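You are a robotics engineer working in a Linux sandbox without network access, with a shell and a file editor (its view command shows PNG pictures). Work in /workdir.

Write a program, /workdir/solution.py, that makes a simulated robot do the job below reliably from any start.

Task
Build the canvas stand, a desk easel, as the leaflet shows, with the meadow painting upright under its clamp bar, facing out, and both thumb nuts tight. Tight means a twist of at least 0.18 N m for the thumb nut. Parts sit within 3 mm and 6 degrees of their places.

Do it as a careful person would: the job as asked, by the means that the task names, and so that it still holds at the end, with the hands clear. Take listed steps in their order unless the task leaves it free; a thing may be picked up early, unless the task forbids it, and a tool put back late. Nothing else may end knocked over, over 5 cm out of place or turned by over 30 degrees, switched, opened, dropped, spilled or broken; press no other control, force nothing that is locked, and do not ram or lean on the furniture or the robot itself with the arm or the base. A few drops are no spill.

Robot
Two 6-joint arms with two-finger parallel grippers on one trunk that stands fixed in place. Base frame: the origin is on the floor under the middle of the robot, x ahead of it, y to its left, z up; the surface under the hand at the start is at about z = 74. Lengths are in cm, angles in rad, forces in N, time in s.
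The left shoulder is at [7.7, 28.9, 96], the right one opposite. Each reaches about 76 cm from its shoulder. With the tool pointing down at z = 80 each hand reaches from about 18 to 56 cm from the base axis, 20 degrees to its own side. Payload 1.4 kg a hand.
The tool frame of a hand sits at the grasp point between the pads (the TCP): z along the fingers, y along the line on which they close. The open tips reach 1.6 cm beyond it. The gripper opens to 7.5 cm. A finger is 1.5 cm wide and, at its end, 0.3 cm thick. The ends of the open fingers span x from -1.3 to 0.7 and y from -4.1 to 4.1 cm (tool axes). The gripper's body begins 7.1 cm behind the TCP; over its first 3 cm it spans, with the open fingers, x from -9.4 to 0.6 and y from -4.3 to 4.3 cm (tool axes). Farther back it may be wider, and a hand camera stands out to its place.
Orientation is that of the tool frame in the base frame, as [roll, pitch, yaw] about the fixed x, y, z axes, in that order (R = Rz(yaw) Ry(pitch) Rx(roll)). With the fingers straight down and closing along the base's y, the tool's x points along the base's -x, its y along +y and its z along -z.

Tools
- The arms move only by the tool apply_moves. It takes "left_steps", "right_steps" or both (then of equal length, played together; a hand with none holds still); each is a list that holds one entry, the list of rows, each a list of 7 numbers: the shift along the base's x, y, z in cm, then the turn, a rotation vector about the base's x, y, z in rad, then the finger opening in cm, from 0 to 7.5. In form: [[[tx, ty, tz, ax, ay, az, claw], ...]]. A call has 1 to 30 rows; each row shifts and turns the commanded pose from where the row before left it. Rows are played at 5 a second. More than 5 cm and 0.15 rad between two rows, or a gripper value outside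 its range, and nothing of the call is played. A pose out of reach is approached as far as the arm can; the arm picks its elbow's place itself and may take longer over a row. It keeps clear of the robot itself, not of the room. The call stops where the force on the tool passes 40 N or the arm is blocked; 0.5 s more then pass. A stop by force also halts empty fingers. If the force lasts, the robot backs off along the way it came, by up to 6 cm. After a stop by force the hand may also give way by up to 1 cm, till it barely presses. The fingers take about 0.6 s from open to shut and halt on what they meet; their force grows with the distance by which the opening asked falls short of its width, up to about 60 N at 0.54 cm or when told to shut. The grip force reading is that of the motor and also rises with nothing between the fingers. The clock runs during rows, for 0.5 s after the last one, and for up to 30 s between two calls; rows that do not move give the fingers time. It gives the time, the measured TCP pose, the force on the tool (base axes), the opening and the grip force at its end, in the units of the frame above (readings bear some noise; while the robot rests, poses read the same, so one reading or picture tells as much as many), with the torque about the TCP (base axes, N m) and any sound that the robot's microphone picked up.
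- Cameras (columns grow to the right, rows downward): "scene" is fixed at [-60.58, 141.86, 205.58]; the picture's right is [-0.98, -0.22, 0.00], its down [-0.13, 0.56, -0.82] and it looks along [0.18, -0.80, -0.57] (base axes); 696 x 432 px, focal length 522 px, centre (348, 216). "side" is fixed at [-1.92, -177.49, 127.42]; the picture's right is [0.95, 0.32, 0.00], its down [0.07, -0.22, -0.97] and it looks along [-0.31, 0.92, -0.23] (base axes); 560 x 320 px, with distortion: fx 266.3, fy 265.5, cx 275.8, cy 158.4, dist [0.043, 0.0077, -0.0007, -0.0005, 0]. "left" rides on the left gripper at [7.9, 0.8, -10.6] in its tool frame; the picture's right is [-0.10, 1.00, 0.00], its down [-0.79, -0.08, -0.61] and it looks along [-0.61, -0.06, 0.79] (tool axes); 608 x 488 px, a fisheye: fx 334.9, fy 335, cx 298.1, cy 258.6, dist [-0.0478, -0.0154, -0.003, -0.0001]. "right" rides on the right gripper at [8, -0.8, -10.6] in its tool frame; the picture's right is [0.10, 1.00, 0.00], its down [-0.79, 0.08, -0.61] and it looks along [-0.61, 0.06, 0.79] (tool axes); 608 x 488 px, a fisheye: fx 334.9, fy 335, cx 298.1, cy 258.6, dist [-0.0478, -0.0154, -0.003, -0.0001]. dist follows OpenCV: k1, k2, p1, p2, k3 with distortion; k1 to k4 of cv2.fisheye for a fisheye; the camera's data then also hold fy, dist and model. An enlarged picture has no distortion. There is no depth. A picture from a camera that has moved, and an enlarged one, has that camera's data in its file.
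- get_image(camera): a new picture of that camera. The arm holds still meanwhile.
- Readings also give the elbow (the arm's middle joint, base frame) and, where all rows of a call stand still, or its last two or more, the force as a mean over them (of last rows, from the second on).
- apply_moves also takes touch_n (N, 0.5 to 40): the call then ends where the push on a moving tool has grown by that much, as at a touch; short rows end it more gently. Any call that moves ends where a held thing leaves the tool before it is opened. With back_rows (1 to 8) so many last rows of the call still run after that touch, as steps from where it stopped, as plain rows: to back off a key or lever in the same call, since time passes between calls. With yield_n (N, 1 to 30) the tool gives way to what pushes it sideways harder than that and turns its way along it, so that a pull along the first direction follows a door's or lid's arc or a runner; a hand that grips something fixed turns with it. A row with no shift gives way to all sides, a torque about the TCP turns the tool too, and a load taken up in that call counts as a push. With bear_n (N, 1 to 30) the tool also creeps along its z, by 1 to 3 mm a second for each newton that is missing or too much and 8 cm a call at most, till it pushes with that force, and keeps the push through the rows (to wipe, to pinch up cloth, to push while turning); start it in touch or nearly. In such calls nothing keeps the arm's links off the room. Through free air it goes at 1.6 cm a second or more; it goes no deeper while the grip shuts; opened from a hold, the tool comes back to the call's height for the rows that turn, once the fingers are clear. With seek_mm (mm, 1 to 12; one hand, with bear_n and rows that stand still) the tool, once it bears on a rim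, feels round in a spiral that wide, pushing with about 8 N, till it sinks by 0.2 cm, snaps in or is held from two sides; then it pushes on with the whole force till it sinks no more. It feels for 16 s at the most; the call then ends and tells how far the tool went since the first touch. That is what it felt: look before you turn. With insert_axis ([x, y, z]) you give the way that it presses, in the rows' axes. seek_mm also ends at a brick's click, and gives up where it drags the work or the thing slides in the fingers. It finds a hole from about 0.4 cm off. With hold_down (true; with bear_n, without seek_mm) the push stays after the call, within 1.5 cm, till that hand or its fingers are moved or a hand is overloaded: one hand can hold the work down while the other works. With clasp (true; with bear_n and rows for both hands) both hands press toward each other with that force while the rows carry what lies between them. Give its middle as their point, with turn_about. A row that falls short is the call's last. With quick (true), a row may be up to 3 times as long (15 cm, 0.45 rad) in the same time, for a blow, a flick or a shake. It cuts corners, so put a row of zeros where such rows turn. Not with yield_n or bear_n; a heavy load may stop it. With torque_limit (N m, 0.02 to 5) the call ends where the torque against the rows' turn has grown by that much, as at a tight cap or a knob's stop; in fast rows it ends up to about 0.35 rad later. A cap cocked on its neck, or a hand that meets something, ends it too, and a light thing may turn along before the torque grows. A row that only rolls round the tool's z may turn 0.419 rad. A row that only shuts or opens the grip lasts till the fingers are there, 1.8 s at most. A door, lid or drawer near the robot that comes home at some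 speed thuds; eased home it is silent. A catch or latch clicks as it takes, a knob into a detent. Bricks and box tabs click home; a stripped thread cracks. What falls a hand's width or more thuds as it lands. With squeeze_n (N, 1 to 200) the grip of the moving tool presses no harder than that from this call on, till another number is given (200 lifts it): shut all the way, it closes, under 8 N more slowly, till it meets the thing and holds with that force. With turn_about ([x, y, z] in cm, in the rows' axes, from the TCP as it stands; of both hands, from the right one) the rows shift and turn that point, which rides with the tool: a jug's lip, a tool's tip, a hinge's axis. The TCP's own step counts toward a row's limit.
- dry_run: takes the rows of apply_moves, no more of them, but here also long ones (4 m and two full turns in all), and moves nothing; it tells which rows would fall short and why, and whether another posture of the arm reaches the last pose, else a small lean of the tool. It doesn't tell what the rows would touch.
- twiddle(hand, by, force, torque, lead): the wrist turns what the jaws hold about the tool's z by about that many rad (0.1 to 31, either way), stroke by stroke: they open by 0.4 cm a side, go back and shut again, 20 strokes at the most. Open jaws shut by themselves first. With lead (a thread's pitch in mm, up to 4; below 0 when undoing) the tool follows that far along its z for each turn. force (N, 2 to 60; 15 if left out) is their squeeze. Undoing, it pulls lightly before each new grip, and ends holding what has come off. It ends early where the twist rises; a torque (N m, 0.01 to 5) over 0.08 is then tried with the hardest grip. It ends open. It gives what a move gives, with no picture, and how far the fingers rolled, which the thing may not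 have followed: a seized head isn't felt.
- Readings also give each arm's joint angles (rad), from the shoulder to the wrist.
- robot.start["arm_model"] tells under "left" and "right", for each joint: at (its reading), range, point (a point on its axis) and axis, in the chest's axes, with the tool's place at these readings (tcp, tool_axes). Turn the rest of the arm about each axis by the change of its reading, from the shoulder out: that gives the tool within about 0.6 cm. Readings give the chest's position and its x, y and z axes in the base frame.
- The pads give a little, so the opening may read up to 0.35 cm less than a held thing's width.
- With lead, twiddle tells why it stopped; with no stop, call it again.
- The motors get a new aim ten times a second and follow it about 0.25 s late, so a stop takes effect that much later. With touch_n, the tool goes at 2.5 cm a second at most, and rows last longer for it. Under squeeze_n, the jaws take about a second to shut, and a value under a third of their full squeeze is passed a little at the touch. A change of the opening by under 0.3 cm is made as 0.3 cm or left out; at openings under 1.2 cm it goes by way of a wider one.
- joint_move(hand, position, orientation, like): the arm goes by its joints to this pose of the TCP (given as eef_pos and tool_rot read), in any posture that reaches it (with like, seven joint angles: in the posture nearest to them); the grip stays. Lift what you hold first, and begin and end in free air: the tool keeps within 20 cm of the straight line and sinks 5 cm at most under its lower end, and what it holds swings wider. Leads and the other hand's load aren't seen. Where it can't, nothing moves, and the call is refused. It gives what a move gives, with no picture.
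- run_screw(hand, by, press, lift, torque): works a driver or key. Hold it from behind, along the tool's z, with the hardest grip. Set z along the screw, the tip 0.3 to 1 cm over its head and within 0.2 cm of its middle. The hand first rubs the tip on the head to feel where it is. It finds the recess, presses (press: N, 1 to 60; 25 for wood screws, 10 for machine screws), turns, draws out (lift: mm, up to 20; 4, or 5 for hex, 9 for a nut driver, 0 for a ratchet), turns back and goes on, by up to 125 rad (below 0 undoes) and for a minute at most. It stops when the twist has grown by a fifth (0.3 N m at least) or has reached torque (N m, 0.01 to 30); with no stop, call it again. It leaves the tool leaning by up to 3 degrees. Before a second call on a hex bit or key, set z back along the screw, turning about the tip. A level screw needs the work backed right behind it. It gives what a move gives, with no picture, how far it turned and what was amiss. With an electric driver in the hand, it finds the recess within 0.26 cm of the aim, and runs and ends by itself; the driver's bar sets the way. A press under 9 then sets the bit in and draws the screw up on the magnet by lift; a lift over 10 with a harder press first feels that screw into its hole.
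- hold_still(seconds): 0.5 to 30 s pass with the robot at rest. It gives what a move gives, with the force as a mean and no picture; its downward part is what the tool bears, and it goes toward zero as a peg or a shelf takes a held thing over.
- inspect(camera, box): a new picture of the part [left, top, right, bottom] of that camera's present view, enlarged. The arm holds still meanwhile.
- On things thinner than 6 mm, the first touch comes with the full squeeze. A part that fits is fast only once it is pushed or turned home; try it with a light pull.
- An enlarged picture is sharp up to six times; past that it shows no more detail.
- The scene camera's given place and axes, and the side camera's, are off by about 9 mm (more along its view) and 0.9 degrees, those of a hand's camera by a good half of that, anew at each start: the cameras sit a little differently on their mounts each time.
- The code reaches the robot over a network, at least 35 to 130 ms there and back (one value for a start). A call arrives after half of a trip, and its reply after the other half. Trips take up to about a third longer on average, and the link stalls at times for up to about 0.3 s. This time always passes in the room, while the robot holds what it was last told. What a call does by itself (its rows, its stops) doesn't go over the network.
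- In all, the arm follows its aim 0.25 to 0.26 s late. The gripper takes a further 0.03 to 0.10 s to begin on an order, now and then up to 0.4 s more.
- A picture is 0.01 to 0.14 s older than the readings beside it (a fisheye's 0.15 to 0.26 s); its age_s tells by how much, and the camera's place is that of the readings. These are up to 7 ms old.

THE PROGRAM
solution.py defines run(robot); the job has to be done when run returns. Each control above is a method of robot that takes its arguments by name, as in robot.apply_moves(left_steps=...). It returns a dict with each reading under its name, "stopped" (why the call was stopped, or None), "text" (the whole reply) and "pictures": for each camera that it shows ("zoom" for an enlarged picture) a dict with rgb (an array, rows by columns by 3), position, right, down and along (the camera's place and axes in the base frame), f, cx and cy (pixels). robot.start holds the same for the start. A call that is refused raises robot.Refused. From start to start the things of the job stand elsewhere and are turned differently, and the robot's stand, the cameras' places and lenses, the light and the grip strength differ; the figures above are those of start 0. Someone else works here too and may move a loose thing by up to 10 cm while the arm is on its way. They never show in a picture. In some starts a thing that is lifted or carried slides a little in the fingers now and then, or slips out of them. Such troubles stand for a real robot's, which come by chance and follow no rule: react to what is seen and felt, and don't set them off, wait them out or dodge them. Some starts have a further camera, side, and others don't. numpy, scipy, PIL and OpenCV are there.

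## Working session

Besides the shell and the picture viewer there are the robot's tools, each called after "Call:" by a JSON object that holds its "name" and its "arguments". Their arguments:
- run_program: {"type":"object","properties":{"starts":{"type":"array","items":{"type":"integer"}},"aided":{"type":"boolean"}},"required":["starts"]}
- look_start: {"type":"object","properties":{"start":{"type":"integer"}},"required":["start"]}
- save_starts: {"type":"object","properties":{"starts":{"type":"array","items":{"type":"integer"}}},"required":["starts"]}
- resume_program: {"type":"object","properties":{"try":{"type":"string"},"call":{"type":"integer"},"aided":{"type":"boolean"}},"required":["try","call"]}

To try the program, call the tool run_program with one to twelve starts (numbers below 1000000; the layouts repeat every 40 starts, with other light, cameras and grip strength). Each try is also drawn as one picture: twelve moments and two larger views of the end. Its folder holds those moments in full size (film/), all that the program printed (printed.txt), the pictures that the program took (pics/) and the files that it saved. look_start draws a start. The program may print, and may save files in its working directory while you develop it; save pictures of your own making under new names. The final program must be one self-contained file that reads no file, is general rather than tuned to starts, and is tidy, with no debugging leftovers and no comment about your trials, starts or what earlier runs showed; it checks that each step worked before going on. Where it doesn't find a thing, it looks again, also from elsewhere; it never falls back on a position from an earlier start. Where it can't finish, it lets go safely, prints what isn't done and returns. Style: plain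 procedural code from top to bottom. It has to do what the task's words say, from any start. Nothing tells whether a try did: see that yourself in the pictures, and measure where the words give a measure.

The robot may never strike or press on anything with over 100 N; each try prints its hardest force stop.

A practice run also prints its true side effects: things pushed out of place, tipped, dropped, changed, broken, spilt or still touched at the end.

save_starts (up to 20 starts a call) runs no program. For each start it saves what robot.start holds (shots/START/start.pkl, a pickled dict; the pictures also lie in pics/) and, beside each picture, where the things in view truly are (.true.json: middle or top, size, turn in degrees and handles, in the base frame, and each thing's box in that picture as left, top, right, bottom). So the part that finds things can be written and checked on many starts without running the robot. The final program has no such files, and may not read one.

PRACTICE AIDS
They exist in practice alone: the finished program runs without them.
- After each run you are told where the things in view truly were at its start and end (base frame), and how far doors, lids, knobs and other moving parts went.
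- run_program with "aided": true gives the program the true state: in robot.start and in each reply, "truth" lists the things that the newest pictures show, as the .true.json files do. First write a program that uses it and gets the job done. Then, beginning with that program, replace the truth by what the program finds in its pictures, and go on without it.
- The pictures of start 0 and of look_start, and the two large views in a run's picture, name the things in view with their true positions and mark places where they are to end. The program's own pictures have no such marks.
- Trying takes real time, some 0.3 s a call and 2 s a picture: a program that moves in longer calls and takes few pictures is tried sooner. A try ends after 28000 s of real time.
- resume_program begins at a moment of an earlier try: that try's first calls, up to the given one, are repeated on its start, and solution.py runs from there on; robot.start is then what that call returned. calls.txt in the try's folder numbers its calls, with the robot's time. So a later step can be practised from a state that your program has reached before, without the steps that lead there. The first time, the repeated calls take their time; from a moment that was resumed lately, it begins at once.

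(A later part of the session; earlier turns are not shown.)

```bash
cd /workdir; cat src/5_vision.py; cat dev/hook.py dev/trace.py
```

```text
# ------------------------------------------------------------------------------------ pictures

GOOD = 0.45  # a thing counts as seen when this share of its outline is found
OPPONENTS = np.array([[0.2, 0.3, 0.1], [1.0, -1.0, 0.0], [0.4, 0.4, -0.8]], np.float32)


def project(lens, points):
    x, y, z = np.moveaxis(points, -1, 0)
    if lens.get("model") == "fisheye":
        off = np.hypot(x, y) + 1e-9
        angle = np.minimum(np.arctan2(off, z), 1.45)
        gain = angle * np.polyval([*lens["dist"][::-1], 1], angle * angle) / off
    else:
        gain = 1 / np.maximum(z, 1e-3)
    return np.stack([lens["f"] * gain * x + lens["cx"], lens.get("fy", lens["f"]) * gain * y + lens["cy"]], -1) - 0.5


def rays(lens, pixels):
    """Directions, in the camera's axes, of the pixels of a fisheye picture."""
    flat = (pixels + 0.5 - (lens["cx"], lens["cy"])) / lens["f"]
    angle = length(flat)
    for _ in range(8):
        angle = np.minimum(length(flat) / np.polyval([*lens["dist"][::-1], 1], angle * angle), 1.45)
    return np.concatenate([np.sin(angle)[..., None] * unit(flat), np.cos(angle)[..., None]], -1)


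def sample(image, pixels):
    u, v = np.moveaxis(pixels.astype(np.float32), -1, 0)
    return cv2.remap(image, u, v, cv2.INTER_LINEAR, borderMode=cv2.BORDER_REPLICATE)


def cell(pic, pixels):
    """Row and column of the pixels, held inside the picture."""
    rows, columns = pic.cover.shape
    return (np.clip(pixels[..., 1] + 0.5, 0, rows - 1).astype(int),
            np.clip(pixels[..., 0] + 0.5, 0, columns - 1).astype(int))


def robot_cover(lens, camera):
    """For each pixel the distance from which on the robot or the picture's border hides things."""
    rows, columns = lens["rgb"].shape[:2]
    cover = np.full((rows, columns), 1e3, np.float32)
    centres = np.vstack([ball_centres(h, true_joints(h), S.arm[h].opening) for h in HANDS])
    centres, radii = placed(inv(camera), centres), np.tile(BALL_RADII, 2) + 0.3
    spots = project(lens, centres)
    sizes = length(project(lens, centres + radii[:, None] * unit(np.cross(centres, Z + 0.01 * X))) - spots)
    for k in np.argsort(-length(centres)):
        if centres[k, 2] > radii[k] and np.abs(spots[k]).max() < 5000:
            cv2.circle(cover, tuple(spots[k].astype(int)), int(min(sizes[k], 3000)),
                       float(length(centres[k]) - radii[k] / 2), -1)
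    cv2.rectangle(cover, (0, 0), (columns - 1, rows - 1), 0, 6)
    if lens.get("model") == "fisheye":
        v, u = np.ogrid[:rows, :columns]
        cover[np.hypot(u - lens["cx"], v - lens["cy"]) > 0.95 * lens["f"]] = 0
    return cover


def table_grey(lens, camera, tones):
    """The commonest colour where the middle of the table must be."""
    x, y = grid(np.arange(38, 62, 0.5), np.arange(-45, 45, 0.5))
    pixels = project(lens, placed(inv(camera), np.stack([x, y, TABLE_Z + 0 * x], -1)))
    pixels = pixels[(np.abs(pixels - (304, 160)) < (270, 150)).all(1)]
    found = sample(tones, pixels[None])[0]
    found = found[found[:, 0] > np.percentile(found[:, 0], 25)][::3]
    alike = length(found[:, None, 1:] - found[None, :, 1:]) < 0.07
    plain = np.exp(-(found[:, 2] / 0.6) ** 2)
    return np.median(found[alike[np.argmax(alike.sum(1) * plain)]], 0)


def prepare(hand, lens):
    """A picture with all that the searches and fits need of it."""
    arm, camera = S.arm[hand], camera_chain(hand, S.x)[0]
    whole = lens.get("model") == "fisheye"
    zoom = 1.0 if whole else float(np.clip(lens["f"] / 335, 1, 2.5))
    rgb = lens["rgb"].astype(np.float32)
    logs = np.log(cv2.GaussianBlur(rgb, (0, 0), 1.0 * zoom) + 6)
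    tones = np.dstack([logs[..., 1], logs[..., 0] - logs[..., 1], logs[..., 1] - logs[..., 2]])
    if arm.grey is None:
        arm.grey = table_grey(lens, camera, tones)
    tones -= arm.grey
    odds = np.stack([np.exp(-0.5 * (((tones - np.float32(mean)) / np.float32(width)) ** 2).sum(-1))
                     for mean, width in COLOURS.values()])
    odds /= odds.sum(0) + 0.004
    ridge = tones[..., 0] - cv2.GaussianBlur(tones[..., 0], (0, 0), 5 * zoom)
    pale = np.clip(ridge / 0.12, 0, 1) * (odds[0] + odds[CLASSES.index("paper")])
    balance = np.exp([-arm.grey[1], 0, arm.grey[2]]).astype(np.float32)
    return SimpleNamespace(hand=hand, lens=lens, whole=whole, zoom=zoom, cover=robot_cover(lens, camera), grain=None,
                           odds=np.concatenate([odds, pale[None], np.full_like(pale, 0.5)[None]]),
                           image=(cv2.GaussianBlur(rgb, (0, 0), 0.6 * zoom) * balance) @ OPPONENTS.T)


def outline(form, T, pick):
    """For poses T in the camera's axes: which edge samples show, whether on the silhouette, and their
    places and outward directions in the thing's axes."""
    view = unit(inv(T)[:, None, :3, 3] - form.centre[pick])
    first, second = dot(view, form.face[pick]) > 0, dot(view, form.other[pick]) > 0
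    pose, k = np.nonzero((first != second) | (first & (form.radius[pick] < 0.2) & (len(T) == 1)))
    rim, view, k = (first != second)[pose, k], view[pose, k], pick[k]
    across = unit(np.cross(form.tangent[k], view))
    across *= np.sign(dot(across, form.out[k]) + 1e-9)[:, None]
    points = form.centre[k] + form.radius[k, None] * np.where(rim[:, None], across, form.out[k])
    return pose, k, rim, points, across


def contrast(pic, form, T, stride=1):
    """How well each pose lays the thing's silhouette on a patch of its colour, and the samples in view."""
    pose, k, rim, points, across = outline(form, T, np.nonzero(form.colour < len(CLASSES) - 1)[0][::stride])
    pose, k, points, across = pose[rim], k[rim], points[rim], across[rim] * length(form.out[k[rim]])[:, None]
    R = T[pose, :3, :3]
    points, across = (R @ points[..., None])[..., 0] + T[pose, :3, 3], (R @ across[..., None])[..., 0]
    inner, outer = cell(pic, project(pic.lens, points - 0.22 * across)), cell(pic, project(pic.lens, points + 0.45 * across))
    shown = (np.minimum(pic.cover[inner], pic.cover[outer]) > length(points)) & (points[:, 2] > 0)
    colour = form.colour[k]
    value = pic.odds[(colour, *inner)] * (1 - pic.odds[(colour, *outer)]) * (0.6 + 0.4 * pic.odds[(0, *outer)])
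    count = np.bincount(pose, shown, len(T))
    return np.bincount(pose, value * shown, len(T)) / (count + 0.3 * (np.bincount(pose, None, len(T)) - count) + 1), count


def sharpness(pic, form, T):
    """How well each pose lays the thing's silhouette along edges of the picture, whatever their colours."""
    if pic.grain is None:
        across, down = (cv2.Sobel(pic.image, -1, *order) / (pic.image[..., :1] + 15) for order in ((1, 0), (0, 1)))
        grain = np.dstack([dot(across, across), 2 * dot(across, down), dot(down, down)])
        pic.grain = cv2.GaussianBlur(grain / (grain[..., :1] + grain[..., 2:] + 0.05 / pic.zoom ** 2), (0, 0), 1.5 * pic.zoom)
    pose, _, rim, points, across = outline(form, T, np.nonzero(length(form.out) < 1.1)[0])
    pose, points, across = pose[rim], placed(T[pose[rim]], points[rim, None])[:, 0], rotated(T[pose[rim]], across[rim, None])[:, 0]
    pixels = project(pic.lens, points)
    (u, v), spots = unit(project(pic.lens, points + 0.01 * across) - pixels).T, cell(pic, pixels)
    value = dot(pic.grain[spots], np.stack([u * u, u * v, v * v], -1)) * (pic.cover[spots] > length(points))
    return np.bincount(pose, value, len(T)) / (np.bincount(pose, None, len(T)) + 1)


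def scenery(x):
    """All solids of the known things, in the world."""
    names = list(S.things)
    return (np.concatenate([chain(n, x)[0] @ form_of(n).poses for n in names]),
            np.concatenate([form_of(n).half - 0.3 * form_of(n).corner[:, None] * (1, 1, 0) for n in names]))


def hidden(solids, eye, points):
    """Which points lie behind a solid, seen from the eye."""
    poses, half = inv(solids[0]), np.maximum(solids[1][:, None] - 0.06, 0.01)
    start = placed(poses, eye[None])
    way = placed(poses, points) - start + 1e-9
    near, far = (-half - start) / way, (half - start) / way
    enter, leave = np.minimum(near, far).max(-1), np.maximum(near, far).min(-1)
    return ((enter < leave) & (enter < 1) & (leave > 0)).any(0)


def find_edges(pic, name, x, span, solids):
    """Look across each visible edge sample for the edge in the picture, up to span pixels off."""
    form, T, camera = form_of(name), chain(name, x)[0], camera_chain(pic.hand, x)[0]
    pick = np.nonzero((length(form.out) < 1.1) & ((name in KINDS) | (form.colour < len(CLASSES) - 1)))[0]
    _, k, rim, points, across = outline(form, (inv(camera) @ T)[None], pick)
    seen = placed(inv(camera) @ T, points)
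    pixels = project(pic.lens, seen)
    shown = (seen[:, 2] > 1) & (length(seen) > 7.5)
    if name in KINDS:
        shown &= pic.cover[cell(pic, pixels)] > length(seen)
        shown[shown] = ~hidden(solids, camera[:3, 3], placed(T, (points + 0.05 * across)[shown]))
    if (shown & rim).sum() < 6:
        return None
    share = shown[rim].mean()
    k, rim, points, across, seen, pixels = (a[shown] for a in (k, rim, points, across, seen, pixels))
    along = unit(project(pic.lens, seen + 0.01 * rotated(inv(camera) @ T, form.tangent[k])) - pixels)
    normal = along[:, ::-1] * (1, -1)
    normal *= np.sign(dot(normal, project(pic.lens, seen + 0.01 * rotated(inv(camera) @ T, across)) - pixels))[:, None]
    offsets = np.arange(-span - 1, span + 1.1, 0.5)
    track = pixels[:, None] + pic.zoom * offsets[:, None] * normal[:, None]
    profile = sum(sample(pic.image, track + pic.zoom * aside * along[:, None]) for aside in (-1.5, 0, 1.5)) / 3
    slope = length(profile[:, 2:] - profile[:, :-2]) / (profile[..., :1].mean(1) + 15)
    colour, reach = form.colour[k, None], 2 * pic.zoom * normal[:, None]
    agree = pic.odds[(colour, *cell(pic, track - reach))] * (1 - 0.7 * pic.odds[(colour, *cell(pic, track + reach))])
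    sight = unit(rotated(inv(T) @ camera, -seen))
    grazed = name in BARS and np.maximum(dot(sight, form.face[k]), dot(sight, form.other[k])) < 0.2
    mirroring = (grazed | (name == "cup")) & (name in KINDS and S.things[name].parent != "table")
    agree = np.where((rim & ~np.asarray(mirroring))[:, None], agree, 0.3)[:, 2:-2]
    peak = (slope[:, 1:-1] >= slope[:, 2:]) & (slope[:, 1:-1] > slope[:, :-2])
    score = peak * np.sqrt(slope[:, 1:-1]) * (0.25 + agree) * np.exp(-(offsets[2:-2] / span) ** 2)
    best, each = score.argmax(1), np.arange(len(k))
    before, top, after = (slope[each, best + d] for d in range(3))
    offset = offsets[best + 2] + 0.25 * (before - after) / np.minimum(before - 2 * top + after, -1e-9)
    weight = peak[each, best] * np.clip((top - 0.02) / 0.05, 0, 1) * np.where(rim, 1, 0.4)
    return SimpleNamespace(k=k, rim=rim, points=points, normal=normal, weight=weight, agree=agree[each, best],
                           target=pixels + pic.zoom * offset[:, None] * normal, offset=offset, shown=share)


def relative_chain(pic, name, x):
    """A thing's pose in the camera's axes, and its step in its own axes for a change of the state."""
    T, J = chain(name, x)
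    camera, K = camera_chain(pic.hand, x)
    return inv(camera) @ T, adjoint(inv(T)) @ (J - K)


def edge_information(pic, name, T, edges, softness):
    """Normal equations of one thing's edge misfits for a step of that thing, blunted by what no picture can tell.
    The leaflet's border is faint against a wall, so it is given little say."""
    pixels = project(pic.lens, placed(T, edges.points))
    slopes = np.stack([dot(project(pic.lens, placed(T, edges.points + 1e-3 * e)) - pixels, edges.normal) / 1e-3
                       for e in np.eye(3)], 1)
    A, misfit = np.hstack([np.cross(edges.points, slopes), slopes]), dot(edges.target - pixels, edges.normal)
    noise = np.hypot(0.7 * pic.zoom, 0.04 * length(slopes))
    weight = edges.weight / noise ** 2 / (1 + (misfit / (softness * noise)) ** 2) ** 2
    info, pull = A.T @ (A * weight[:, None]), A.T @ (weight * misfit)
    floor = spread(0.04, 1.0) if name == "leaflet" else spread(0.002, 0.02)
    blunt = np.linalg.inv(np.eye(6) + info @ shifted(floor, at(*form_of(name).middle)))
    return blunt @ info, blunt @ pull


def fit(pic, names, x, spans=(7, 5, 3, 2, 2)):
    """Adjust the state so that the things' edges lie on the picture's.  Returns the state, its
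    covariance, and for each thing in view the share of its silhouette that was found."""
    P, found = S.P, {}
    for span in spans:
        solids = scenery(x) if S.things else None
        found = {name: find_edges(pic, name, x, span, solids) for name in names}
        found = {name: edges for name, edges in found.items() if edges is not None}
        for softness in (0.8 * span, 0.4 * span + 0.7) if found else ():
            H, info, pull = [], np.zeros((6 * len(found),) * 2), []
            for k, (name, edges) in enumerate(found.items()):
                T, J = relative_chain(pic, name, x)
                info[6 * k:6 * k + 6, 6 * k:6 * k + 6], b = edge_information(pic, name, T, edges, softness)
                H.append(J)
                pull.append(b)
            H = np.vstack(H)
            gain = S.P @ H.T @ np.linalg.inv(np.eye(len(H)) + info @ H @ S.P @ H.T)
            step = S.x - x + gain @ (np.concatenate(pull) + info @ H @ (x - S.x))
            x = x + step / max(1, np.abs((H @ step).reshape(-1, 6) / (0.1, 0.1, 0.1, 2, 2, 2)).max())
            P = S.P - gain @ info @ H @ S.P
    return x, P, {name: support(edges) for name, edges in found.items()}


def support(edges):
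    good = (np.abs(edges.offset) < 1.3) * edges.weight * np.clip(edges.agree / 0.15, 0, 1)
    return good[edges.rim].sum() / (edges.rim.sum() + 2)


def explore(pic, names, P, x):
    """Random search, within the covariance P, for the state that best lays the things on their colours."""
    values, axes = np.linalg.eigh(P)
    root = (axes * np.sqrt(np.maximum(values, 0))).T
    chains = [(form_of(name), *relative_chain(pic, name, x)) for name in names]
    elite = np.zeros((1, STATE))
    for scale in (1.3, 0.6, 0.3, 0.15, 0.07):
        trials = elite[S.random.integers(len(elite), size=700)] + scale * S.random.normal(size=(700, STATE)) @ root
        trials = np.vstack([elite, trials])
        score = 0
        for form, T, J in chains:
            poses = nudge(trials @ (adjoint(T) @ J).T) @ T if len(names) > 1 else T @ nudge(trials @ J.T)
            score = score + contrast(pic, form, poses, 3 if len(names) > 1 else 1)[0] * np.sqrt(form.reach)
        if len(names) == 1 and (S.things[names[0]].parent != "table" or names[0] == "painting"):
            score = score + 2 * sharpness(pic, form, poses) * np.sqrt(form.reach)
        elite = trials[np.argsort(-score)[:int(2 + 10 * scale)]]
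    return x + elite[0]


def doubt(pic, name, P):
    """By how many pixels the thing may be off in the picture."""
    T, J = relative_chain(pic, name, S.x)
    form = form_of(name)
    points = form.skin[::7]
    G = np.concatenate([-skew(points), np.tile(np.eye(3), (len(points), 1, 1))], -1) @ J
    return 335 * np.mean(np.sqrt(dot(G @ P, G).sum(-1)) / length(placed(T, points)))


def shown_share(pic, name):
    """The share of a thing's outline that should show in the picture."""
    edges = find_edges(pic, name, S.x, 2, scenery(S.x))
    return 0 if edges is None else edges.shown


def enough(pic, name):
    """With this much support a thing is not searched for.  Seen along its length, a bar looks alike in many poses;
    a search then finds only its near end, which is of no use to the hand that holds it."""
    sight = unit(inv(relative_chain(pic, name, S.x)[0])[:3, 3] - form_of(name).middle)
    if name in BARS and abs(sight[0]) > 0.98:
        return GOOD if S.things[name].parent == OTHER[pic.hand] else 0
    return 0.85


def track(pic, names):
    """Fit some things together and take over what those with enough support tell."""
    start = S.x
    x, P, shares = fit(pic, names, start)
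    if sum(shares.values()) < sum(enough(pic, name) for name in names) and np.median([doubt(pic, name, S.P) for name in names]) > 4.5:
        guess = explore(pic, names, S.P, S.x)
        other = fit(pic, names, guess)
        if sum(other[2].values()) > sum(shares.values()) + 0.03 * len(names):
            start, (x, P, shares) = guess, other
    good = [name for name in shares if shares[name] > GOOD]
    if good and len(good) < len(shares):
        x, P, _ = fit(pic, good, start)
    if good:
        commit(x, P)
    for name in good:
        S.things[name].firm = True
    return shares


def slack(name):
    """Covariance of what may have happened to a thing unseen."""
    if S.things[name].parent in HANDS:
        return shifted(spread((0.01, 0.15, 0.01), (0.5, 0.03, 0.5)), inv(S.things[name].pose) @ at(*PAD))
    return spread(0.04, 0.25) if S.things[name].parent == "base" else table_spread(where(name), 0.12, 1.0)


def pooled(shares, sizes):
    """The support of several things taken as one."""
    return sum(shares.get(name, 0) * size for name, size in sizes.items()) / sum(sizes.values())


def regain(pic, name, sizes):
    """Look for a thing, with what it carries, in a wider range round its place; only a clear find is kept."""
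    before, laden = deepcopy((S.x, S.P, S.things)), bool(children(name))
    loosen(name, slack(name) * min(1 + laden * (2 - S.things[name].trust), 5) ** 2)
    shares = track(pic, list(sizes))
    if pooled(shares, sizes) > (0.55 if len(sizes) > 2 else 0.65):
        return shares
    S.x, S.P, S.things = before
    return {}


def absorb(pic):
    """Bring the belief in line with a picture.  Returns the support of each thing that should show."""
    due = {name: find_edges(pic, name, S.x, 2, scenery(S.x)) for name in S.things}
    groups = {name: {part: due[part].rim.sum() for part in [name] + children(name) if due[part]}
              for name in S.things if S.things[name].parent != "base"}
    shares = track(pic, [part for name, group in groups.items() if S.things[name].firm for part in group])
    for name, group in groups.items():
        if group and not S.things[name].firm:
            shares.update(track(pic, list(group)))
        if name in shares and (S.things[name].parent != OTHER[pic.hand] or (pic.whole and form_of(name).reach > 4)):
            if pooled(shares, group) < min(GOOD, enough(pic, name)) and (due[name].shown > 0.35 or sum(group.values()) > 120):
                shares.update(regain(pic, name, group))
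            shares[name] = max(shares.get(name, 0), pooled(shares, group))
    return shares


def claimed(pic, names):
    """Mask of the pixels that these things fill."""
    mask, camera = np.zeros(pic.cover.shape, np.uint8), inv(camera_chain(pic.hand, S.x)[0])
    for name in names:
        form = form_of(name)
        for T, half in zip(camera @ where(name) @ form.poses, form.half):
            cuts = [np.linspace(-h, h, int(h / 4) + 2) for h in half + 0.1]
            for a, b, c in zip(*grid(*(range(len(cut) - 1) for cut in cuts))):
                corners = placed(T, np.stack(grid(cuts[0][a:a + 2], cuts[1][b:b + 2], cuts[2][c:c + 2]), -1))
                if corners[:, 2].min() > 1:
                    cv2.fillConvexPoly(mask, cv2.convexHull(project(pic.lens, corners).astype(np.int32)), 1)
    return mask > 0


def over_table(name, poses):
    """Whether a thing can lie in these poses, going by the map of the table; its edges are easily taken for parts."""
    margin = seen_margin(placed(poses, form_of(name).middle[None])[..., 0, :])
    return margin > (-15 if name == "leaflet" else -2 if name in S.handled or name == "rest" else 1)


def likeliest(pic, name, lie):
    """Score and pose on the table that best suit a thing which may lie, that way up, anywhere in the picture."""
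    form, camera = form_of(name), camera_chain(pic.hand, S.x)[0]
    colour = np.bincount(form.colour[form.colour < len(CLASSES) - 1]).argmax()
    taken = claimed(pic, set(S.things) - {name, *children(name)})
    pixels = np.argwhere((pic.odds[colour] > 0.5) & (pic.cover > 100) & ~taken)[:, ::-1]
    if len(pixels) < 10:
        return 0, None
    count = min(30000, 40 * len(pixels))
    sight = rotated(camera, rays(pic.lens, pixels[S.random.integers(len(pixels), size=count)].astype(float)))
    yaw = S.random.uniform(-PI, PI, count)
    poses = turn(2, yaw / 5 - PI / 2 if name == "leaflet" else yaw) @ lie
    anchors = (form.centre - 0.25 * form.out)[form.colour == colour]
    anchors = anchors[S.random.integers(len(anchors), size=(2, count))]
    anchors = anchors[0] + (anchors[1] - anchors[0]) * S.random.uniform(0, name not in ("cup", "painting"), (count, 1))
    anchors = placed(poses, anchors[:, None])[:, 0]
    spots = camera[:3, 3] + sight * ((anchors[:, 2] - camera[2, 3]) / np.minimum(sight[:, 2], -1e-3))[:, None] - anchors
    poses = (at(spots[:, 0], spots[:, 1]) @ poses)
    poses = poses[over_table(name, poses)]
    for keep, stride, jitter in ((150, 3, 0), (40, 2, 0.08), (20, 2, 0.04), (10, 1, 0.02), (1, 1, 0.01)):
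        if not len(poses):
            return 0, None
        if jitter:
            poses = np.repeat(poses, 1500 // len(poses), 0)
            dx, dy, yaw = jitter * S.random.normal(size=(3, len(poses))) * (np.arange(len(poses)) % 10 > 0)
            middles = at(*placed(poses, form.middle[None])[:, 0].T)
            poses = middles @ at(dx * (2 + form.reach), dy * (2 + form.reach)) @ turn(2, yaw) @ inv(middles) @ poses
        score = contrast(pic, form, inv(camera) @ poses, stride)[0]
        score *= ~taken[cell(pic, project(pic.lens, placed(inv(camera) @ poses, form.middle[None])[:, 0]))]
        order = np.argsort(-score)[:keep]
        poses, score = poses[order], score[order]
    return score[0], poses[0]


def evidence(pic, name, x):
    """By how much a thing's edges that are found in the picture, inner ones too, outweigh those that are not."""
    edges = find_edges(pic, name, x, 2, scenery(x))
    return np.sum(np.exp(-(edges.offset / 0.9) ** 2) * edges.weight / np.where(edges.rim, 1, 0.4) - 0.4) if edges else -np.inf


def turn_round(pic, name):
    """Put right a thing that has been mistaken for its look-alike turn."""
    before = evidence(pic, name, S.x)
    retwin(name, form_of(name).flip)
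    if evidence(pic, name, S.x) <= before + 6:
        retwin(name, inv(form_of(name).flip))


def settle(pic, name, guesses):
    """Fit a thing on the table from rough poses, and from their look-alike turns; keep the best if it is good."""
    form, before, fits = form_of(name), (S.x.copy(), S.P.copy(), dict(S.things)), []
    for guess in guesses + [T @ form.flip for T in guesses if form.flip is not None]:
        put(name, "table", guess, table_spread(guess, 0.5, 10))
        x, P, shares = fit(pic, [name], S.x, (9, 7, 5, 3, 3, 2, 2))
        in_view = shown_share(pic, name) > (0.7 if form.reach < 4 else 0.3 * (name in SEATS))
        if shares.get(name, 0) > 0.55 and in_view and over_table(name, chain(name, x)[0]):
            fits.append((evidence(pic, name, x) if len(guesses) > 1 else shares[name], x, P, S.things[name]))
    S.x, S.P, S.things = before
    if fits:
        _, x, P, S.things[name] = max(fits, key=lambda found: found[0])
        S.things[name].firm, S.things[name].trust = True, 0
        commit(x, P)
    return bool(fits)


def discover(pic, name):
    """Search the whole picture for a thing on the table; one that has been handled may lie any way up."""
    lies = form_of(name).lies if name in S.handled else [at(z=REST_FLOOR * (name == "painting")) @ form_of(name).lies[0]]
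    found = settle(pic, name, [T for score, T in (likeliest(pic, name, lie) for lie in lies) if score > 0.25])
    if found and name in S.handled:
        S.tumbled.add(name)
    return found


# =============================== DEV HOOK (never in the final program)
import pickle, time, os, copy, traceback, builtins
np.set_printoptions(precision=2, suppress=True, linewidth=200)
D = SimpleNamespace(n=0, log=[], truth=None, t0=time.time(), clock=0, pics=0)
TN={'easel base':'base','easel upright':'upright','easel ledge':'ledge','back rail':'back rail','clamp bar':'clamp bar','head rail':'head rail','thumb nut':'nut','small brush cup':'cup','poppy meadow painting':'painting','canvas rest':'rest','leaflet':'leaflet'}
_f=open('dbg.txt','w')
def dbg(*a):
    builtins.print(f'[{D.n:4d} {D.clock:6.1f}]',*a,file=_f,flush=True)
def print(*a):
    builtins.print(f'[{D.n}]',*a); dbg('PRINT',*a)
class Proxy:
    def __init__(s,r): s.r=r; s.start=r.start; s.Refused=r.Refused
    def __getattr__(s,name):
        f=getattr(s.r,name)
        def call(**kw):
            if time.time()-D.t0>LIMIT: raise SystemError('dev time limit')
            rep=f(**kw); D.n+=1
            D.clock=rep.get('clock',D.clock)
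            if rep.get('truth') is not None: D.truth=rep['truth']
            D.log.append((D.n,name,kw,{k:v for k,v in rep.items() if k!='pictures'}))
            if rep.get('stopped'): dbg('STOPPED',name,rep['stopped'])
            return rep
        return call
def snapshot():
    return copy.deepcopy({k:v for k,v in vars(S).items() if k not in('robot',)})
def overlay(pic,scale=1.5):
    im=cv2.resize(pic.lens['rgb'][:,:,::-1],None,fx=scale,fy=scale,interpolation=cv2.INTER_CUBIC)
    sol=scenery(S.x) if S.things else None
    for n in list(S.things):
        e=find_edges(pic,n,S.x,2,sol)
        if e is None: continue
        u=project(pic.lens,placed(relative_chain(pic,n,S.x)[0],e.points))
        good=(np.abs(e.offset)<1.3)*e.weight*np.clip(e.agree/0.15,0,1)/np.where(e.rim,1,.4)
        for p,g,r in zip((u+.5)*scale-.5,good,e.rim):
            cv2.circle(im,(int(p[0]*16),int(p[1]*16)),int(13*scale**.5),((255,0,255) if r else (255,255,0)) if g>.5 else (0,0,255),-1,cv2.LINE_AA,4)
    return im[::-1,::-1].copy()
def box_centre(n):
    p=placed(where(n),form_of(n).skin); return (p.min(0)+p.max(0))/2
def compare(names=None):
    if not D.truth: return ''
    th=D.truth['things'] if isinstance(D.truth,dict) else D.truth
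    out=[]
    for n in (names or S.things):
        c=[t for t in th if TN.get(t['name'])==KINDS[n] and 'centre' in t]
        if c and n in S.things:
            d=min((middle_of(n)-np.array(t['centre']) for t in c),key=length)
            out.append(f'{n}:({d[0]:.1f},{d[1]:.1f},{d[2]:.1f})')
    return ' '.join(out)
_absorb=absorb
def absorb(pic,*a,**k):
    t=time.time()
    os.makedirs('st',exist_ok=True)
    pickle.dump((pic.hand,pic.lens,{k_:v for k_,v in snapshot().items() if k_ not in('floor','grey_votes','reply')},a,k),open(f'st/{D.n:04d}.pkl','wb'))
    before={n:relative_chain(pic,n,S.x)[0] for n in S.things}
    sh=_absorb(pic,*a,**k)
    mv={n:length((relative_chain(pic,n,S.x)[0]@at(*form_of(n).middle)-before[n]@at(*form_of(n).middle))[:3,3]) for n in sh if n in S.things}
    dbg('absorb',pic.hand,'zoom' if pic.lens.get('model')!='fisheye' else '',' '.join(f'{n}={v:.2f}'+(f'/{mv[n]:.2f}' if n in mv else '') for n,v in sh.items()),f'{time.time()-t:.1f}s')
    os.makedirs('ov',exist_ok=True); cv2.imwrite(f'ov/{D.n:04d}.jpg',overlay(pic),[1,85])
    return sh
_discover=discover
def discover(pic,name,*a,**k):
    r=_discover(pic,name,*a,**k); dbg('  discover',name,r,np.round(where(name)[2,:3]) if r else '',compare([name]) if name in S.things else '')
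    if name in S.things: cv2.imwrite(f'ov/{D.n:04d}.jpg',overlay(pic),[1,85])
    return r
def checkpoint(tag):
    dbg('CHECKPOINT',tag,compare()); pickle.dump(snapshot(),open(f'ck_{D.n}.pkl','wb'))
def traced(name,ck=False):
    f=globals().get(name)
    if f is None: return
    def g(*a,**k):
        t=time.time(); args=' '.join(str(v) for v in a if isinstance(v,(str,int,float)))
        if ck: checkpoint(name+' '+args)
        dbg('>',name,args)
        try: r=f(*a,**k)
        except Trouble as e:
            dbg('<',name,args,'TROUBLE',e); raise
        dbg('<',name,args,r if isinstance(r,(str,float,bool,int)) else '',f'{time.time()-t:.1f}s'); return r
    globals()[name]=g
_begin=begin
def begin(robot):
    if RESUME:
        vars(S).update(pickle.load(open(f'/workdir/runs/{RESUME[0]}/ck_{RESUME[1]}.pkl','rb'))); D.n=RESUME[1]
        robot.start=pickle.load(open(f'/workdir/runs/{RESUME[0]}/start.pkl','rb')); S.robot=robot
    else: _begin(robot)
    pickle.dump(robot.start,open('start.pkl','wb'))
_run=run
def run(robot):
    try: _run(Proxy(robot))
    except Exception:
        dbg(traceback.format_exc()); raise
    finally:
        checkpoint('end'); pickle.dump(D.log,open('log.pkl','wb')); builtins.print('calls',D.n,'clock',D.clock,'real',round(time.time()-D.t0))
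RESUME=None
LIMIT=4500
for _n in ('survey','place_base','clear_site','present','take','hand_over','put_down','mount','drag','screw'): traced(_n,True)
for _n in ('choose_site','fetch','find','view','post_watcher','next_move','let_go','confirm','tighten'): traced(_n)
_glide=glide
def glide(hand,goal,*a,**k):
    n=D.n; r=_glide(hand,goal,*a,**k); e=step_of(inv(goal)@where(hand))
    dbg(f'  glide {hand} calls {D.n-n} err',(where(hand)-goal)[:3,3],np.degrees(e[:3]),'F',S.reply[hand+'_ft_force']); return r
_set_claw=set_claw
def set_claw(hand,o,*a):
    _set_claw(hand,o,*a); dbg(f'  claw {hand} {o:.2f} ->',S.arm[hand].opening,S.reply[hand+'_grasp_force'])
_is_home=is_home
def is_home(name):
    r=_is_home(name); dbg('   is_home',name,r,misfit(name).ravel(),'rot',np.degrees(step_of(inv(seat_now(name))@where(name))[:3]),compare([name,'base'])); return r
for _n in ('retake','lean_back','draw_off'): traced(_n)
```

```bash
cd /workdir; cat src/7_motion.py src/6b_grips.py
```

```text
# ------------------------------------------------------------------------------------ moving and looking

def note(reply):
    S.reply = reply
    for hand in HANDS:
        if hand + "_joint angles" in reply:
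            note_joints(hand, read_joints(reply, hand))
            S.arm[hand].opening = reply[hand + "_grip_width"]
    return reply


def check_holds():
    for hand in HANDS:
        for name in children(hand):
            if S.arm[hand].opening < S.arm[hand].hold - 0.6:
                forget(name)
                raise Trouble(f"the {name} left the fingers")


def play(hand, steps, **options):
    """Play rows of shift and turn.  Returns why they were cut short, or None."""
    rows = [[float(v) for v in (*step, S.arm[hand].claw)] for step in steps]
    for first in range(0, len(rows), 30):
        reply = note(S.robot.apply_moves(**{hand + "_steps": [rows[first:first + 30]]}, **options))
        stopped = reply["stopped"] or ("the arm touched something" if "leant on" in reply["text"] else None)
        if stopped and children(hand):
            note(S.robot.hold_still(seconds=0.5))
        check_holds()
        if stopped:
            return stopped
    return None


def follow(hand, path, pace=1.0, **options):
    """Move through true joint waypoints, counted from where the arm is; pace 1 is 3 cm a row."""
    arm, path = S.arm[hand], np.vstack([true_joints(hand), path])
    way = np.vstack([np.linspace(a, b, int(np.abs(b - a).max() / 0.01) + 2) for a, b in zip(path, path[1:])])
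    way += arm.joints - path[0]
    poses = arm_frames(arm.root, way)[-1]
    far, angle = apart(poses[:-1], poses[1:])
    swings = np.abs(np.diff(way, axis=0))
    swings[:, 2] *= np.interp(way[1:, 2], (0.8, 1.4), (3, 1))  # a stretched elbow follows late
    effort = np.r_[0, np.cumsum(np.maximum.reduce([far / 3, angle / 0.1, swings.max(1) / 0.12]))]
    count = int(effort[-1] / pace) + 1
    speeds = np.r_[0.4, 0.7, np.ones(count - 1), 0.6, 0.3] if count > 3 else np.ones(count)
    marks = np.r_[0, np.cumsum(speeds)] / speeds.sum() * effort[-1]
    poses = arm_frames(arm.root, np.stack([np.interp(marks, effort, angles) for angles in way.T], 1))[-1]
    steps = np.hstack([np.diff(poses[:, :3, 3], axis=0), step_of(poses[1:] @ inv(poses[:-1]))[:, :3]])
    return play(hand, np.vstack([steps, np.zeros((1 + (count > 3), 6))]), **options)


def straight(hand, goal, pace=0.5, start=None, **options):
    """One straight move of the tool toward a true pose, reckoned from where it is or from a given start."""
    start = where(hand) if start is None else start
    far, angle = apart(start, goal)
    joints, room = reach(hand, between(start, goal, np.linspace(0, 1, int(max(far, 20 * angle)) + 2)))
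    if room.min() < min(room[0], 0) - 0.06:
        raise Trouble(f"the {hand} hand cannot reach there")
    return follow(hand, joints[1:] - joints[0] + true_joints(hand), pace, **options)


def glide(hand, goal, pace=0.5, within=0.15, tries=3, tip=ZERO):
    """Move straight to a pose and trim what the soft joints leave over; tip is the point that counts."""
    for _ in range(tries):
        stopped = straight(hand, goal, pace)
        far, angle = apart(where(hand) @ at(*tip), goal @ at(*tip))
        if stopped:
            raise Trouble(f"the {hand} hand was stopped: {stopped}")
        if far < within and angle < 0.003 + within / 12:
            break
    return far


def travel(hand, goal, pace=1.0):
    """Go to true joint angles by a free way; the other arm makes room if it has to."""
    other = OTHER[hand]
    for attempt in range(4):
        blocked = mutual_gap(hand, np.linspace(true_joints(hand), goal, 12), true_joints(other)).min() < 5
        crossed = SIDE[hand] * (true_frames(hand, goal)[-1] - where(other))[1, 3] < 0
        if (blocked or crossed or attempt) and not children(other) and np.abs(true_joints(other) - HOME[other]).max() > 0.2:
            way = route(other, HOME[other])
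            if way is not None:
                follow(other, way, 1.3)
        way = route(hand, goal, 2.5 if attempt < 2 else 1.2)
        if way is not None:
            stopped = follow(hand, way, pace if children(hand) else 1.3)
            for name in children(hand):
                loosen(name, slack(name) / 4)
            if np.abs(true_joints(hand) - goal).max() < 0.12:
                return
            if stopped:
                raise Trouble(f"the {hand} hand was stopped: {stopped}")
    raise Trouble(f"no free way was found for the {hand} hand")


def set_claw(hand, opening, squeeze=200):
    S.arm[hand].claw = float(np.clip(opening, 0, 7.5))
    play(hand, np.zeros((1, 6)), squeeze_n=squeeze)


def snap(hand, focus=None, radius=None):
    """A picture from a hand's camera; with a focus, an enlarged one of the ball round that point."""
    if focus is None:
        return prepare(hand, S.robot.get_image(camera=hand)["pictures"][hand])
    lens, seen = S.robot.start["pictures"][hand], placed(inv(camera_chain(hand, S.x)[0]), focus[None])[0]
    half = int(np.clip(lens["f"] * radius / length(seen), 50, 200))
    u, v = np.clip(project(lens, seen), half, np.array(lens["rgb"].shape[1::-1]) - half - 1).astype(int).tolist()
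    return prepare(hand, S.robot.inspect(camera=hand, box=[u - half, v - half, u + half, v + half])["pictures"]["zoom"])


def chart_table(pic):
    """Add what a picture shows of the table top to its map."""
    seen = placed(inv(camera_chain(pic.hand, S.x)[0]), S.floor)
    spots = cell(pic, project(pic.lens, seen))
    shown = (pic.cover[spots] > 100) & (seen[:, 2] > 0) & ~claimed(pic, S.things)[spots]
    S.grey_votes += shown * (pic.odds[0][spots] - 0.6)


def seen_margin(points):
    """How far points lie inside the outline of all that has looked like the table top."""
    top = cv2.morphologyEx((S.grey_votes > 0.1).reshape(MAP_CELLS).astype(np.uint8), cv2.MORPH_OPEN, np.ones((5, 5)))
    patch = cv2.connectedComponents(top)[1].ravel()
    inside = S.floor[np.isin(patch, patch[(patch > 0) & (np.abs(S.floor[:, :2] - (50, 0)) < (12, 45)).all(1)]), :2]
    corners = cv2.convexHull(inside.astype(np.float32))[:, 0]
    inward = unit(np.roll(corners, -1, 0) - corners)[:, ::-1] * (-1, 1)
    return (points[..., :2] @ inward.T - dot(corners, inward)).min(-1)


def table_margin(points):
    """How far points lie inside the table's near edge and its sides, which are fitted to the map."""
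    (x, y, _), fits = S.floor.T, []
    bands = (x < 50) & (np.abs(y) < 45), (np.abs(x - 50) < 15) & (y > 30), (np.abs(x - 50) < 15) & (y < -30)
    for angle in np.arange(-0.08, 0.09, 0.02):
        outward, offsets, score = rotated(turn(2, angle), np.array([[-1.0, 0, 0], [0, 1, 0], [0, -1, 0]])), [], 0
        for way, band in zip(outward, bands):
            order = np.argsort(S.floor[band] @ way)
            inside = np.cumsum(np.clip(S.grey_votes[band][order], -0.6, 1))
            offsets.append(S.floor[band][order[inside.argmax()]] @ way)
            score += inside.max()
        fits.append((score, outward, np.array(offsets)))
    _, outward, offsets = max(fits, key=lambda fit: fit[0])
    return np.minimum((offsets - points @ outward.T).min(-1), seen_margin(points))


MAP_CELLS = (85, 151)


# ------------------------------------------------------------------------------------ grips

HAND_GAP = 2.5
PLAY, RELEASE = 1.8, 1.2  # the fingers open this much wider than a thing, to take it and to leave it
SQUEEZE = {"nut": 30, "cup": 15, "painting": 30}
ALL_ROUND = np.arange(24) * PI / 12
FROM_ABOVE = PI + np.arange(8) * PI / 18


def grips_across(axis, width, anchors, angles=ALL_ROUND, aside=PAD[0]):
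    """Tool poses that close along one axis of a thing, with the pads' tips at the anchors."""
    k, angle, spin = grid(range(len(anchors[0])), angles, (0, PI))
    across = (turn(2, -PI / 2), EYE, turn(0, PI / 2))[axis]
    poses = at(*np.array(anchors)[:, k]) @ across @ turn(1, angle) @ turn(2, spin) @ at(-aside, 0, -PAD[2])
    return poses, np.full(len(poses), float(width))


def with_raised(form, poses, width):
    """Adds the same grips raised as far as the table demands, for each way the thing can lie."""
    T = np.array(form.lies)[:, None] @ poses
    height = placed(T, gripper_points(width + PLAY))[..., 2] - (BALL_RADII + BALL_SLACK - FLOOR_CREDIT)[:len(HAND_BALLS)]
    lift = TABLE_Z + 0.45 - height.min(-1)
    keep = (np.abs(T[..., 2, 1]) < 0.1) & (lift > 0.05) & (lift < 1.3)
    raised = inv(np.array(form.lies))[:, None] @ at(z=lift) @ T
    return np.concatenate([poses, raised[keep]]), np.r_[width, np.broadcast_to(width, keep.shape)[keep]]


def grip_set(kind, weight, *groups):
    """All grips of a thing that give the pads enough hold, each with a cost for its weakness."""
    form, squeeze = SHAPES[kind], SQUEEZE.get(kind, 55)
    poses, width = with_raised(form, *(np.concatenate(parts) for parts in zip(*groups)))
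    x, z = grid(np.arange(-1.1, 0.6, 0.2), np.arange(-1.1, 1.6, 0.2))
    pad = np.stack([x, 0 * x, z], -1)
    touch = np.ones((len(poses), len(pad)), bool)
    for side in (-1, 1):
        points = placed(poses @ at(y=side * (width / 2 - 0.15)), pad)
        touch &= depth_to(form.poses, form.half, form.corner, points).min(-2) < 0
    count = touch.sum(1) + 1e-9
    centre = touch @ pad / count[:, None]
    radius = (touch * length(pad - centre[:, None])).sum(1) / count + 1e-3
    lever = length((placed(inv(poses), form.middle[None])[:, 0] - centre) * (1, 0, 1))
    cost = 10 / count + weight * lever / (radius * squeeze)
    palm = gap_to(form, EYE, placed(poses, gripper_points(np.minimum(width + PLAY, 7.5))), HAND_BALLS[:, 3])
    keep = (count > (9 if kind == "nut" else 15)) & (cost < 1.8) & (palm > 0.6)
    return SimpleNamespace(pose=poses[keep], width=width[keep], cost=cost[keep], least=0.35,
                           number=np.arange(keep.sum()))


def bar_grips(kind, weight, places):
    form = SHAPES[kind]
    (_, wide, thick), (_, y, z) = 2 * form.half[0], form.poses[0][:3, 3]
    return grip_set(kind, weight, grips_across(1, wide, grid(places, [y], [z])), grips_across(2, thick, grid(places, [y], [z])))


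def all_grips():
    socket_tops = placed(RISE, np.array([[-6, 0, -2.2], [6, 0, -2.2]])).T
    return {
        "base": grip_set("base", 4, grips_across(0, 3.6, socket_tops)),
        "upright": grip_set("upright", 0.25, grips_across(0, 2.0, grid([0], [0], (6, 8, 10.5))),
                            grips_across(0, 1.4, grid([0], [0], (14, 19))), grips_across(1, 1.2, grid([0], [0], (8, 15)))),
        "ledge": bar_grips("ledge", 1.0, (-8.8, -7.8, -4, 0, 4, 7.8, 8.8)),
        "back rail": bar_grips("back rail", 0.45, (0, 3.5, 5.5, 6.7)),
        "clamp bar": bar_grips("clamp bar", 0.8, (-6.7, -4, 0, 4, 6.7)),
        "head rail": bar_grips("head rail", 0.3, (0, 3.5, 6.7)),
        "nut": grip_set("nut", 0.3, grips_across(1, 2.6, grid([0], [0], [1.1]), FROM_ABOVE, 0),
                        grips_across(1, 2.6, grid([0], [0], [0.9]), np.radians([0, 40, 48, 90, 138]), 0)),
        "cup": grip_set("cup", 0.3, grips_across(1, 3.7, grid([0], [0], (2.1, 3)), ALL_ROUND[:13])),
        "painting": grip_set("painting", 0.8, grips_across(1, 1.6, grid((-7, -3, 0, 3, 7), [0], (10.9, 11.7))),
                             grips_across(1, 1.6, grid((-7.5, 7.5), [0], (5.5, 8.5))), grips_across(1, 1.6, grid((-4, 4), [0], [1.6]))),
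    }


GRIPS = all_grips()


def few(grips, extra, count=None):
    """A varied handful of the cheapest grips, with an extra cost added."""
    cost = grips.cost + extra
    k = np.argsort(cost + S.random.uniform(0, 0.6, len(cost)))[:np.isfinite(cost).sum()][:count]
    return SimpleNamespace(pose=grips.pose[k], width=grips.width[k], cost=cost[k], least=grips.least, number=grips.number[k])


def present_grip(name):
    """The grip that a hand has on a thing; it is judged less strictly than one that is only planned."""
    return SimpleNamespace(pose=inv(S.things[name].pose)[None], width=np.array([S.arm[S.things[name].parent].opening]),
                           cost=np.zeros(1), least=0.02, number=np.zeros(1, int))


def backed(T, distance, upward=0.8):
    """Tool poses drawn back and up from a grip, in the plane of the fingers."""
    y, z = T[..., :3, 1], T[..., :3, 2]
    return at(*np.moveaxis(distance * unit(upward * (Z - y * y[..., 2:]) - z), -1, 0)) @ T


def path_cost(hand, poses, opening, world, least):
    """Cost of taking the tool through each column of poses; infinite where it cannot go.
    Without a world only the arm's reach is judged."""
    joints, room = reach(hand, poses)
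    room = np.where(np.abs(np.diff(joints, axis=0)).max(0).max(-1) < 1.2, room.min(0), 0)
    cost = np.where(room > least / 6, 0.08 / np.maximum(room, 0.05), np.inf)
    for posture in S.shunned[hand]:
        cost += 1.5 * (np.abs(joints[0] - posture).max(-1) < 0.25)
    opening = np.broadcast_to(np.minimum(opening, 7.5), cost.shape)
    for station in joints if world is not None else ():
        left = np.argwhere(np.isfinite(cost))
        for some in (tuple(left[first:first + 400].T) for first in range(0, len(left), 400)):
            gap = arm_gap(hand, station[some], opening[some], world)
            cost[some] += np.where(gap > least, 0.3 / len(joints) / np.maximum(gap, 0.3), np.inf)
    return cost


def table_cost(hand, name, T, world, grips):
    """Cost of picking up or putting down a thing at T, for each twin turn and grip."""
    poses = T[..., None, None, :, :] @ form_of(name).twins[:, None] @ grips.pose
    level, cost = np.abs(poses[..., 2, 1]) < 0.15, np.full(poses.shape[:-2], np.inf)
    poses, width = poses[level], np.broadcast_to(grips.width, level.shape)[level]
    cost[level] = path_cost(hand, np.stack([poses, backed(poses, 5), at(z=4.5) @ poses]), width + PLAY, world, grips.least)
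    return cost


TIPS = np.arange(8) * 0.14


def tipping(T, grip, angle, share):
    """Tool poses that tip the painting, standing at T, toward the robot by an angle while the fingers close.
    The hand keeps its own tilt; the painting turns about the near edge of its rest until the two agree."""
    facing = np.sign(T[0, 1])
    hinge, pads = at(0, -3 * facing, -REST_FLOOR), at(*np.moveaxis(placed(grip, PAD[None])[..., 0, :], -1, 0))
    return (T @ hinge @ turn(0, facing * angle * share) @ inv(hinge)
            @ pads @ turn(0, facing * angle * (1 - share)) @ inv(pads) @ grip)


def tipping_cost(hand, T, world, grips):
    """Cost of taking the painting out of its rest, for each angle of tipping and grip."""
    first, last = (tipping(T, grips.pose, TIPS[:, None], share) for share in (0, 1))
    poses = np.stack([first, backed(first, 5), last, last @ inv(grips.pose) @ at(z=4.5) @ grips.pose])
    cost = path_cost(hand, poses, grips.width + PLAY + 3 * TIPS[:, None], world, grips.least)
    from_above = (grips.pose[:, 2, 2] < -0.8) & (grips.pose[:, 2, 3] > 11)
    return cost + np.where(from_above | (TIPS[:, None] == 0), 2.5 * TIPS[:, None], np.inf)


def seat_path(name):
    """Poses, relative to its seat, that a part passes on its way there; it is let go at the first."""
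    entry = SEATS[name][1][0]
    if KINDS[name] == "nut":
        return at(z=[THREAD, THREAD, 1, 1.2, entry + 1]) @ turn(2, np.array([0, -0.9, 0, 0.9, 0]))
    return at(y=(name == "painting") * np.array([0.8, 0, -2.5]), z=[0, entry / 2, entry + 3])


def seat_cost(hand, name, base, world, grips):
    """Cost of mounting a part on the base, for each twin turn and grip."""
    path = (base @ SEATS[name][0] @ seat_path(name))[:, None, None] @ form_of(name).twins[:, None] @ grips.pose
    screwed = KINDS[name] == "nut"
    cost = path_cost(hand, np.concatenate([backed(path[:1], 2 if screwed else 5), path]), grips.width + RELEASE, world, grips.least)
    aside, _, up = placed(grips.pose, PAD[None])[:, 0].T
    lever = np.abs(aside) * (name in BARS) + 0.3 * up * (name in UPRIGHTS)
    unfit = grips.pose[:, 2, 2] > -0.99 if screwed else up < 10 if name == "painting" else (name == "head rail") & (lever > 4.5)
    return cost + np.where(unfit, np.inf, (0.15 + 0.15 * S.setbacks) * lever)


def hands_gap(mine, my_width, theirs, their_width):
    """About how far apart two hands stay with these grips, as one comes in and the other leaves."""
    some = slice(len(HAND_BALLS) - 1, 0, -3)
    a, b = ([placed(poses @ at(z=back), gripper_points(width + PLAY)[..., some, :]) for back in (0, -5)]
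            for poses, width in ((mine, my_width), (theirs, their_width)))
    return np.minimum.reduce([balls_gap(a[i], HAND_BALLS[some, 3], b[j], HAND_BALLS[some, 3])
                              for i, j in ((0, 0), (0, 1), (1, 0))]) - 0.5


def air_poses(name, count):
    """Random poses of a thing in the air between the arms."""
    poses = at(*S.random.uniform((26, -28, 88), (54, 28, 118), (count, 3)).T)
    poses[:, :3, :3] = Rotation.from_quat(S.random.normal(size=(count, 4))).as_matrix()
    return poses @ at(*-form_of(name).middle)


def pass_costs(name, giver, offered, asked):
    """Rough cost of passing a thing on, for each offered grip, twin turn and asked grip."""
    poses, theirs = air_poses(name, 1200), form_of(name).twins[:, None] @ asked.pose
    reached = np.array([reach(OTHER[giver], T @ theirs)[1] > 0.13 for T in poses[:, None, None]], np.float32)
    costs = np.full((len(offered.cost), *theirs.shape[:2]), np.inf)
    for k, (grip, width) in enumerate(zip(offered.pose, offered.width)):
        shared = reached[reach(giver, poses @ grip)[1] > 0.13].sum(0) + 1e-3
        gap = hands_gap(grip, width, theirs, asked.width)
        costs[k] = np.where((gap > HAND_GAP) & (shared > 1), 1 / np.maximum(gap, 1) + 2 / np.sqrt(shared), np.inf)
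    return costs + asked.cost


def plan_handover(name, giver, offered, asked):
    """Where in the air the other hand can take a thing over.  Returns the cost, the giver's grip number,
    the thing's pose, and the twin turn and grip number of the taker."""
    if not len(offered.cost) or not len(asked.cost):
        return (np.inf,)
    form, taker, world, poses = form_of(name), OTHER[giver], layout(name), air_poses(name, 4000)
    costs = pass_costs(name, giver, offered, asked) + offered.cost[:, None, None]
    order = np.argsort(costs + S.random.uniform(0, 0.7, costs.shape), None)[:min(20, np.isfinite(costs).sum())]
    if not len(order):
        return (np.inf,)
    a, twin, b = np.unravel_index(order, costs.shape)
    mine, theirs = (np.stack([grips, grips @ at(z=-5)]) for grips in (offered.pose[a], form.twins[twin] @ asked.pose[b]))
    total = costs[a, twin, b] + sum(path_cost(hand, poses[:, None] @ way[:, None], 0, None, 0.7)
                                    for hand, way in ((giver, mine), (taker, theirs)))
    for p, k in zip(*np.unravel_index(np.argsort(total, None)[:min(150, np.isfinite(total).sum())], total.shape)):
        my_joints, their_joints = reach(giver, poses[p] @ mine[:, k])[0], reach(taker, poses[p] @ theirs[:, k])[0]
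        my_opening, their_opening = offered.width[a[k]] + PLAY, asked.width[b[k]] + PLAY
        gaps = balls_gap(ball_centres(giver, my_joints[:, None], my_opening), BALL_RADII,
                         ball_centres(taker, their_joints, their_opening), BALL_RADII)
        if min(gaps.min(), arm_gap(giver, my_joints, my_opening, world).min(), arm_gap(taker, their_joints, their_opening, world).min(),
               thing_gap(name, poses[p][None], world)[0], placed(poses[p], form.skin)[:, 2].min() - TABLE_Z - 3) > HAND_GAP:
            return total[p, k], offered.number[a[k]], poses[p], twin[k], asked.number[b[k]]
    return (np.inf,)
```

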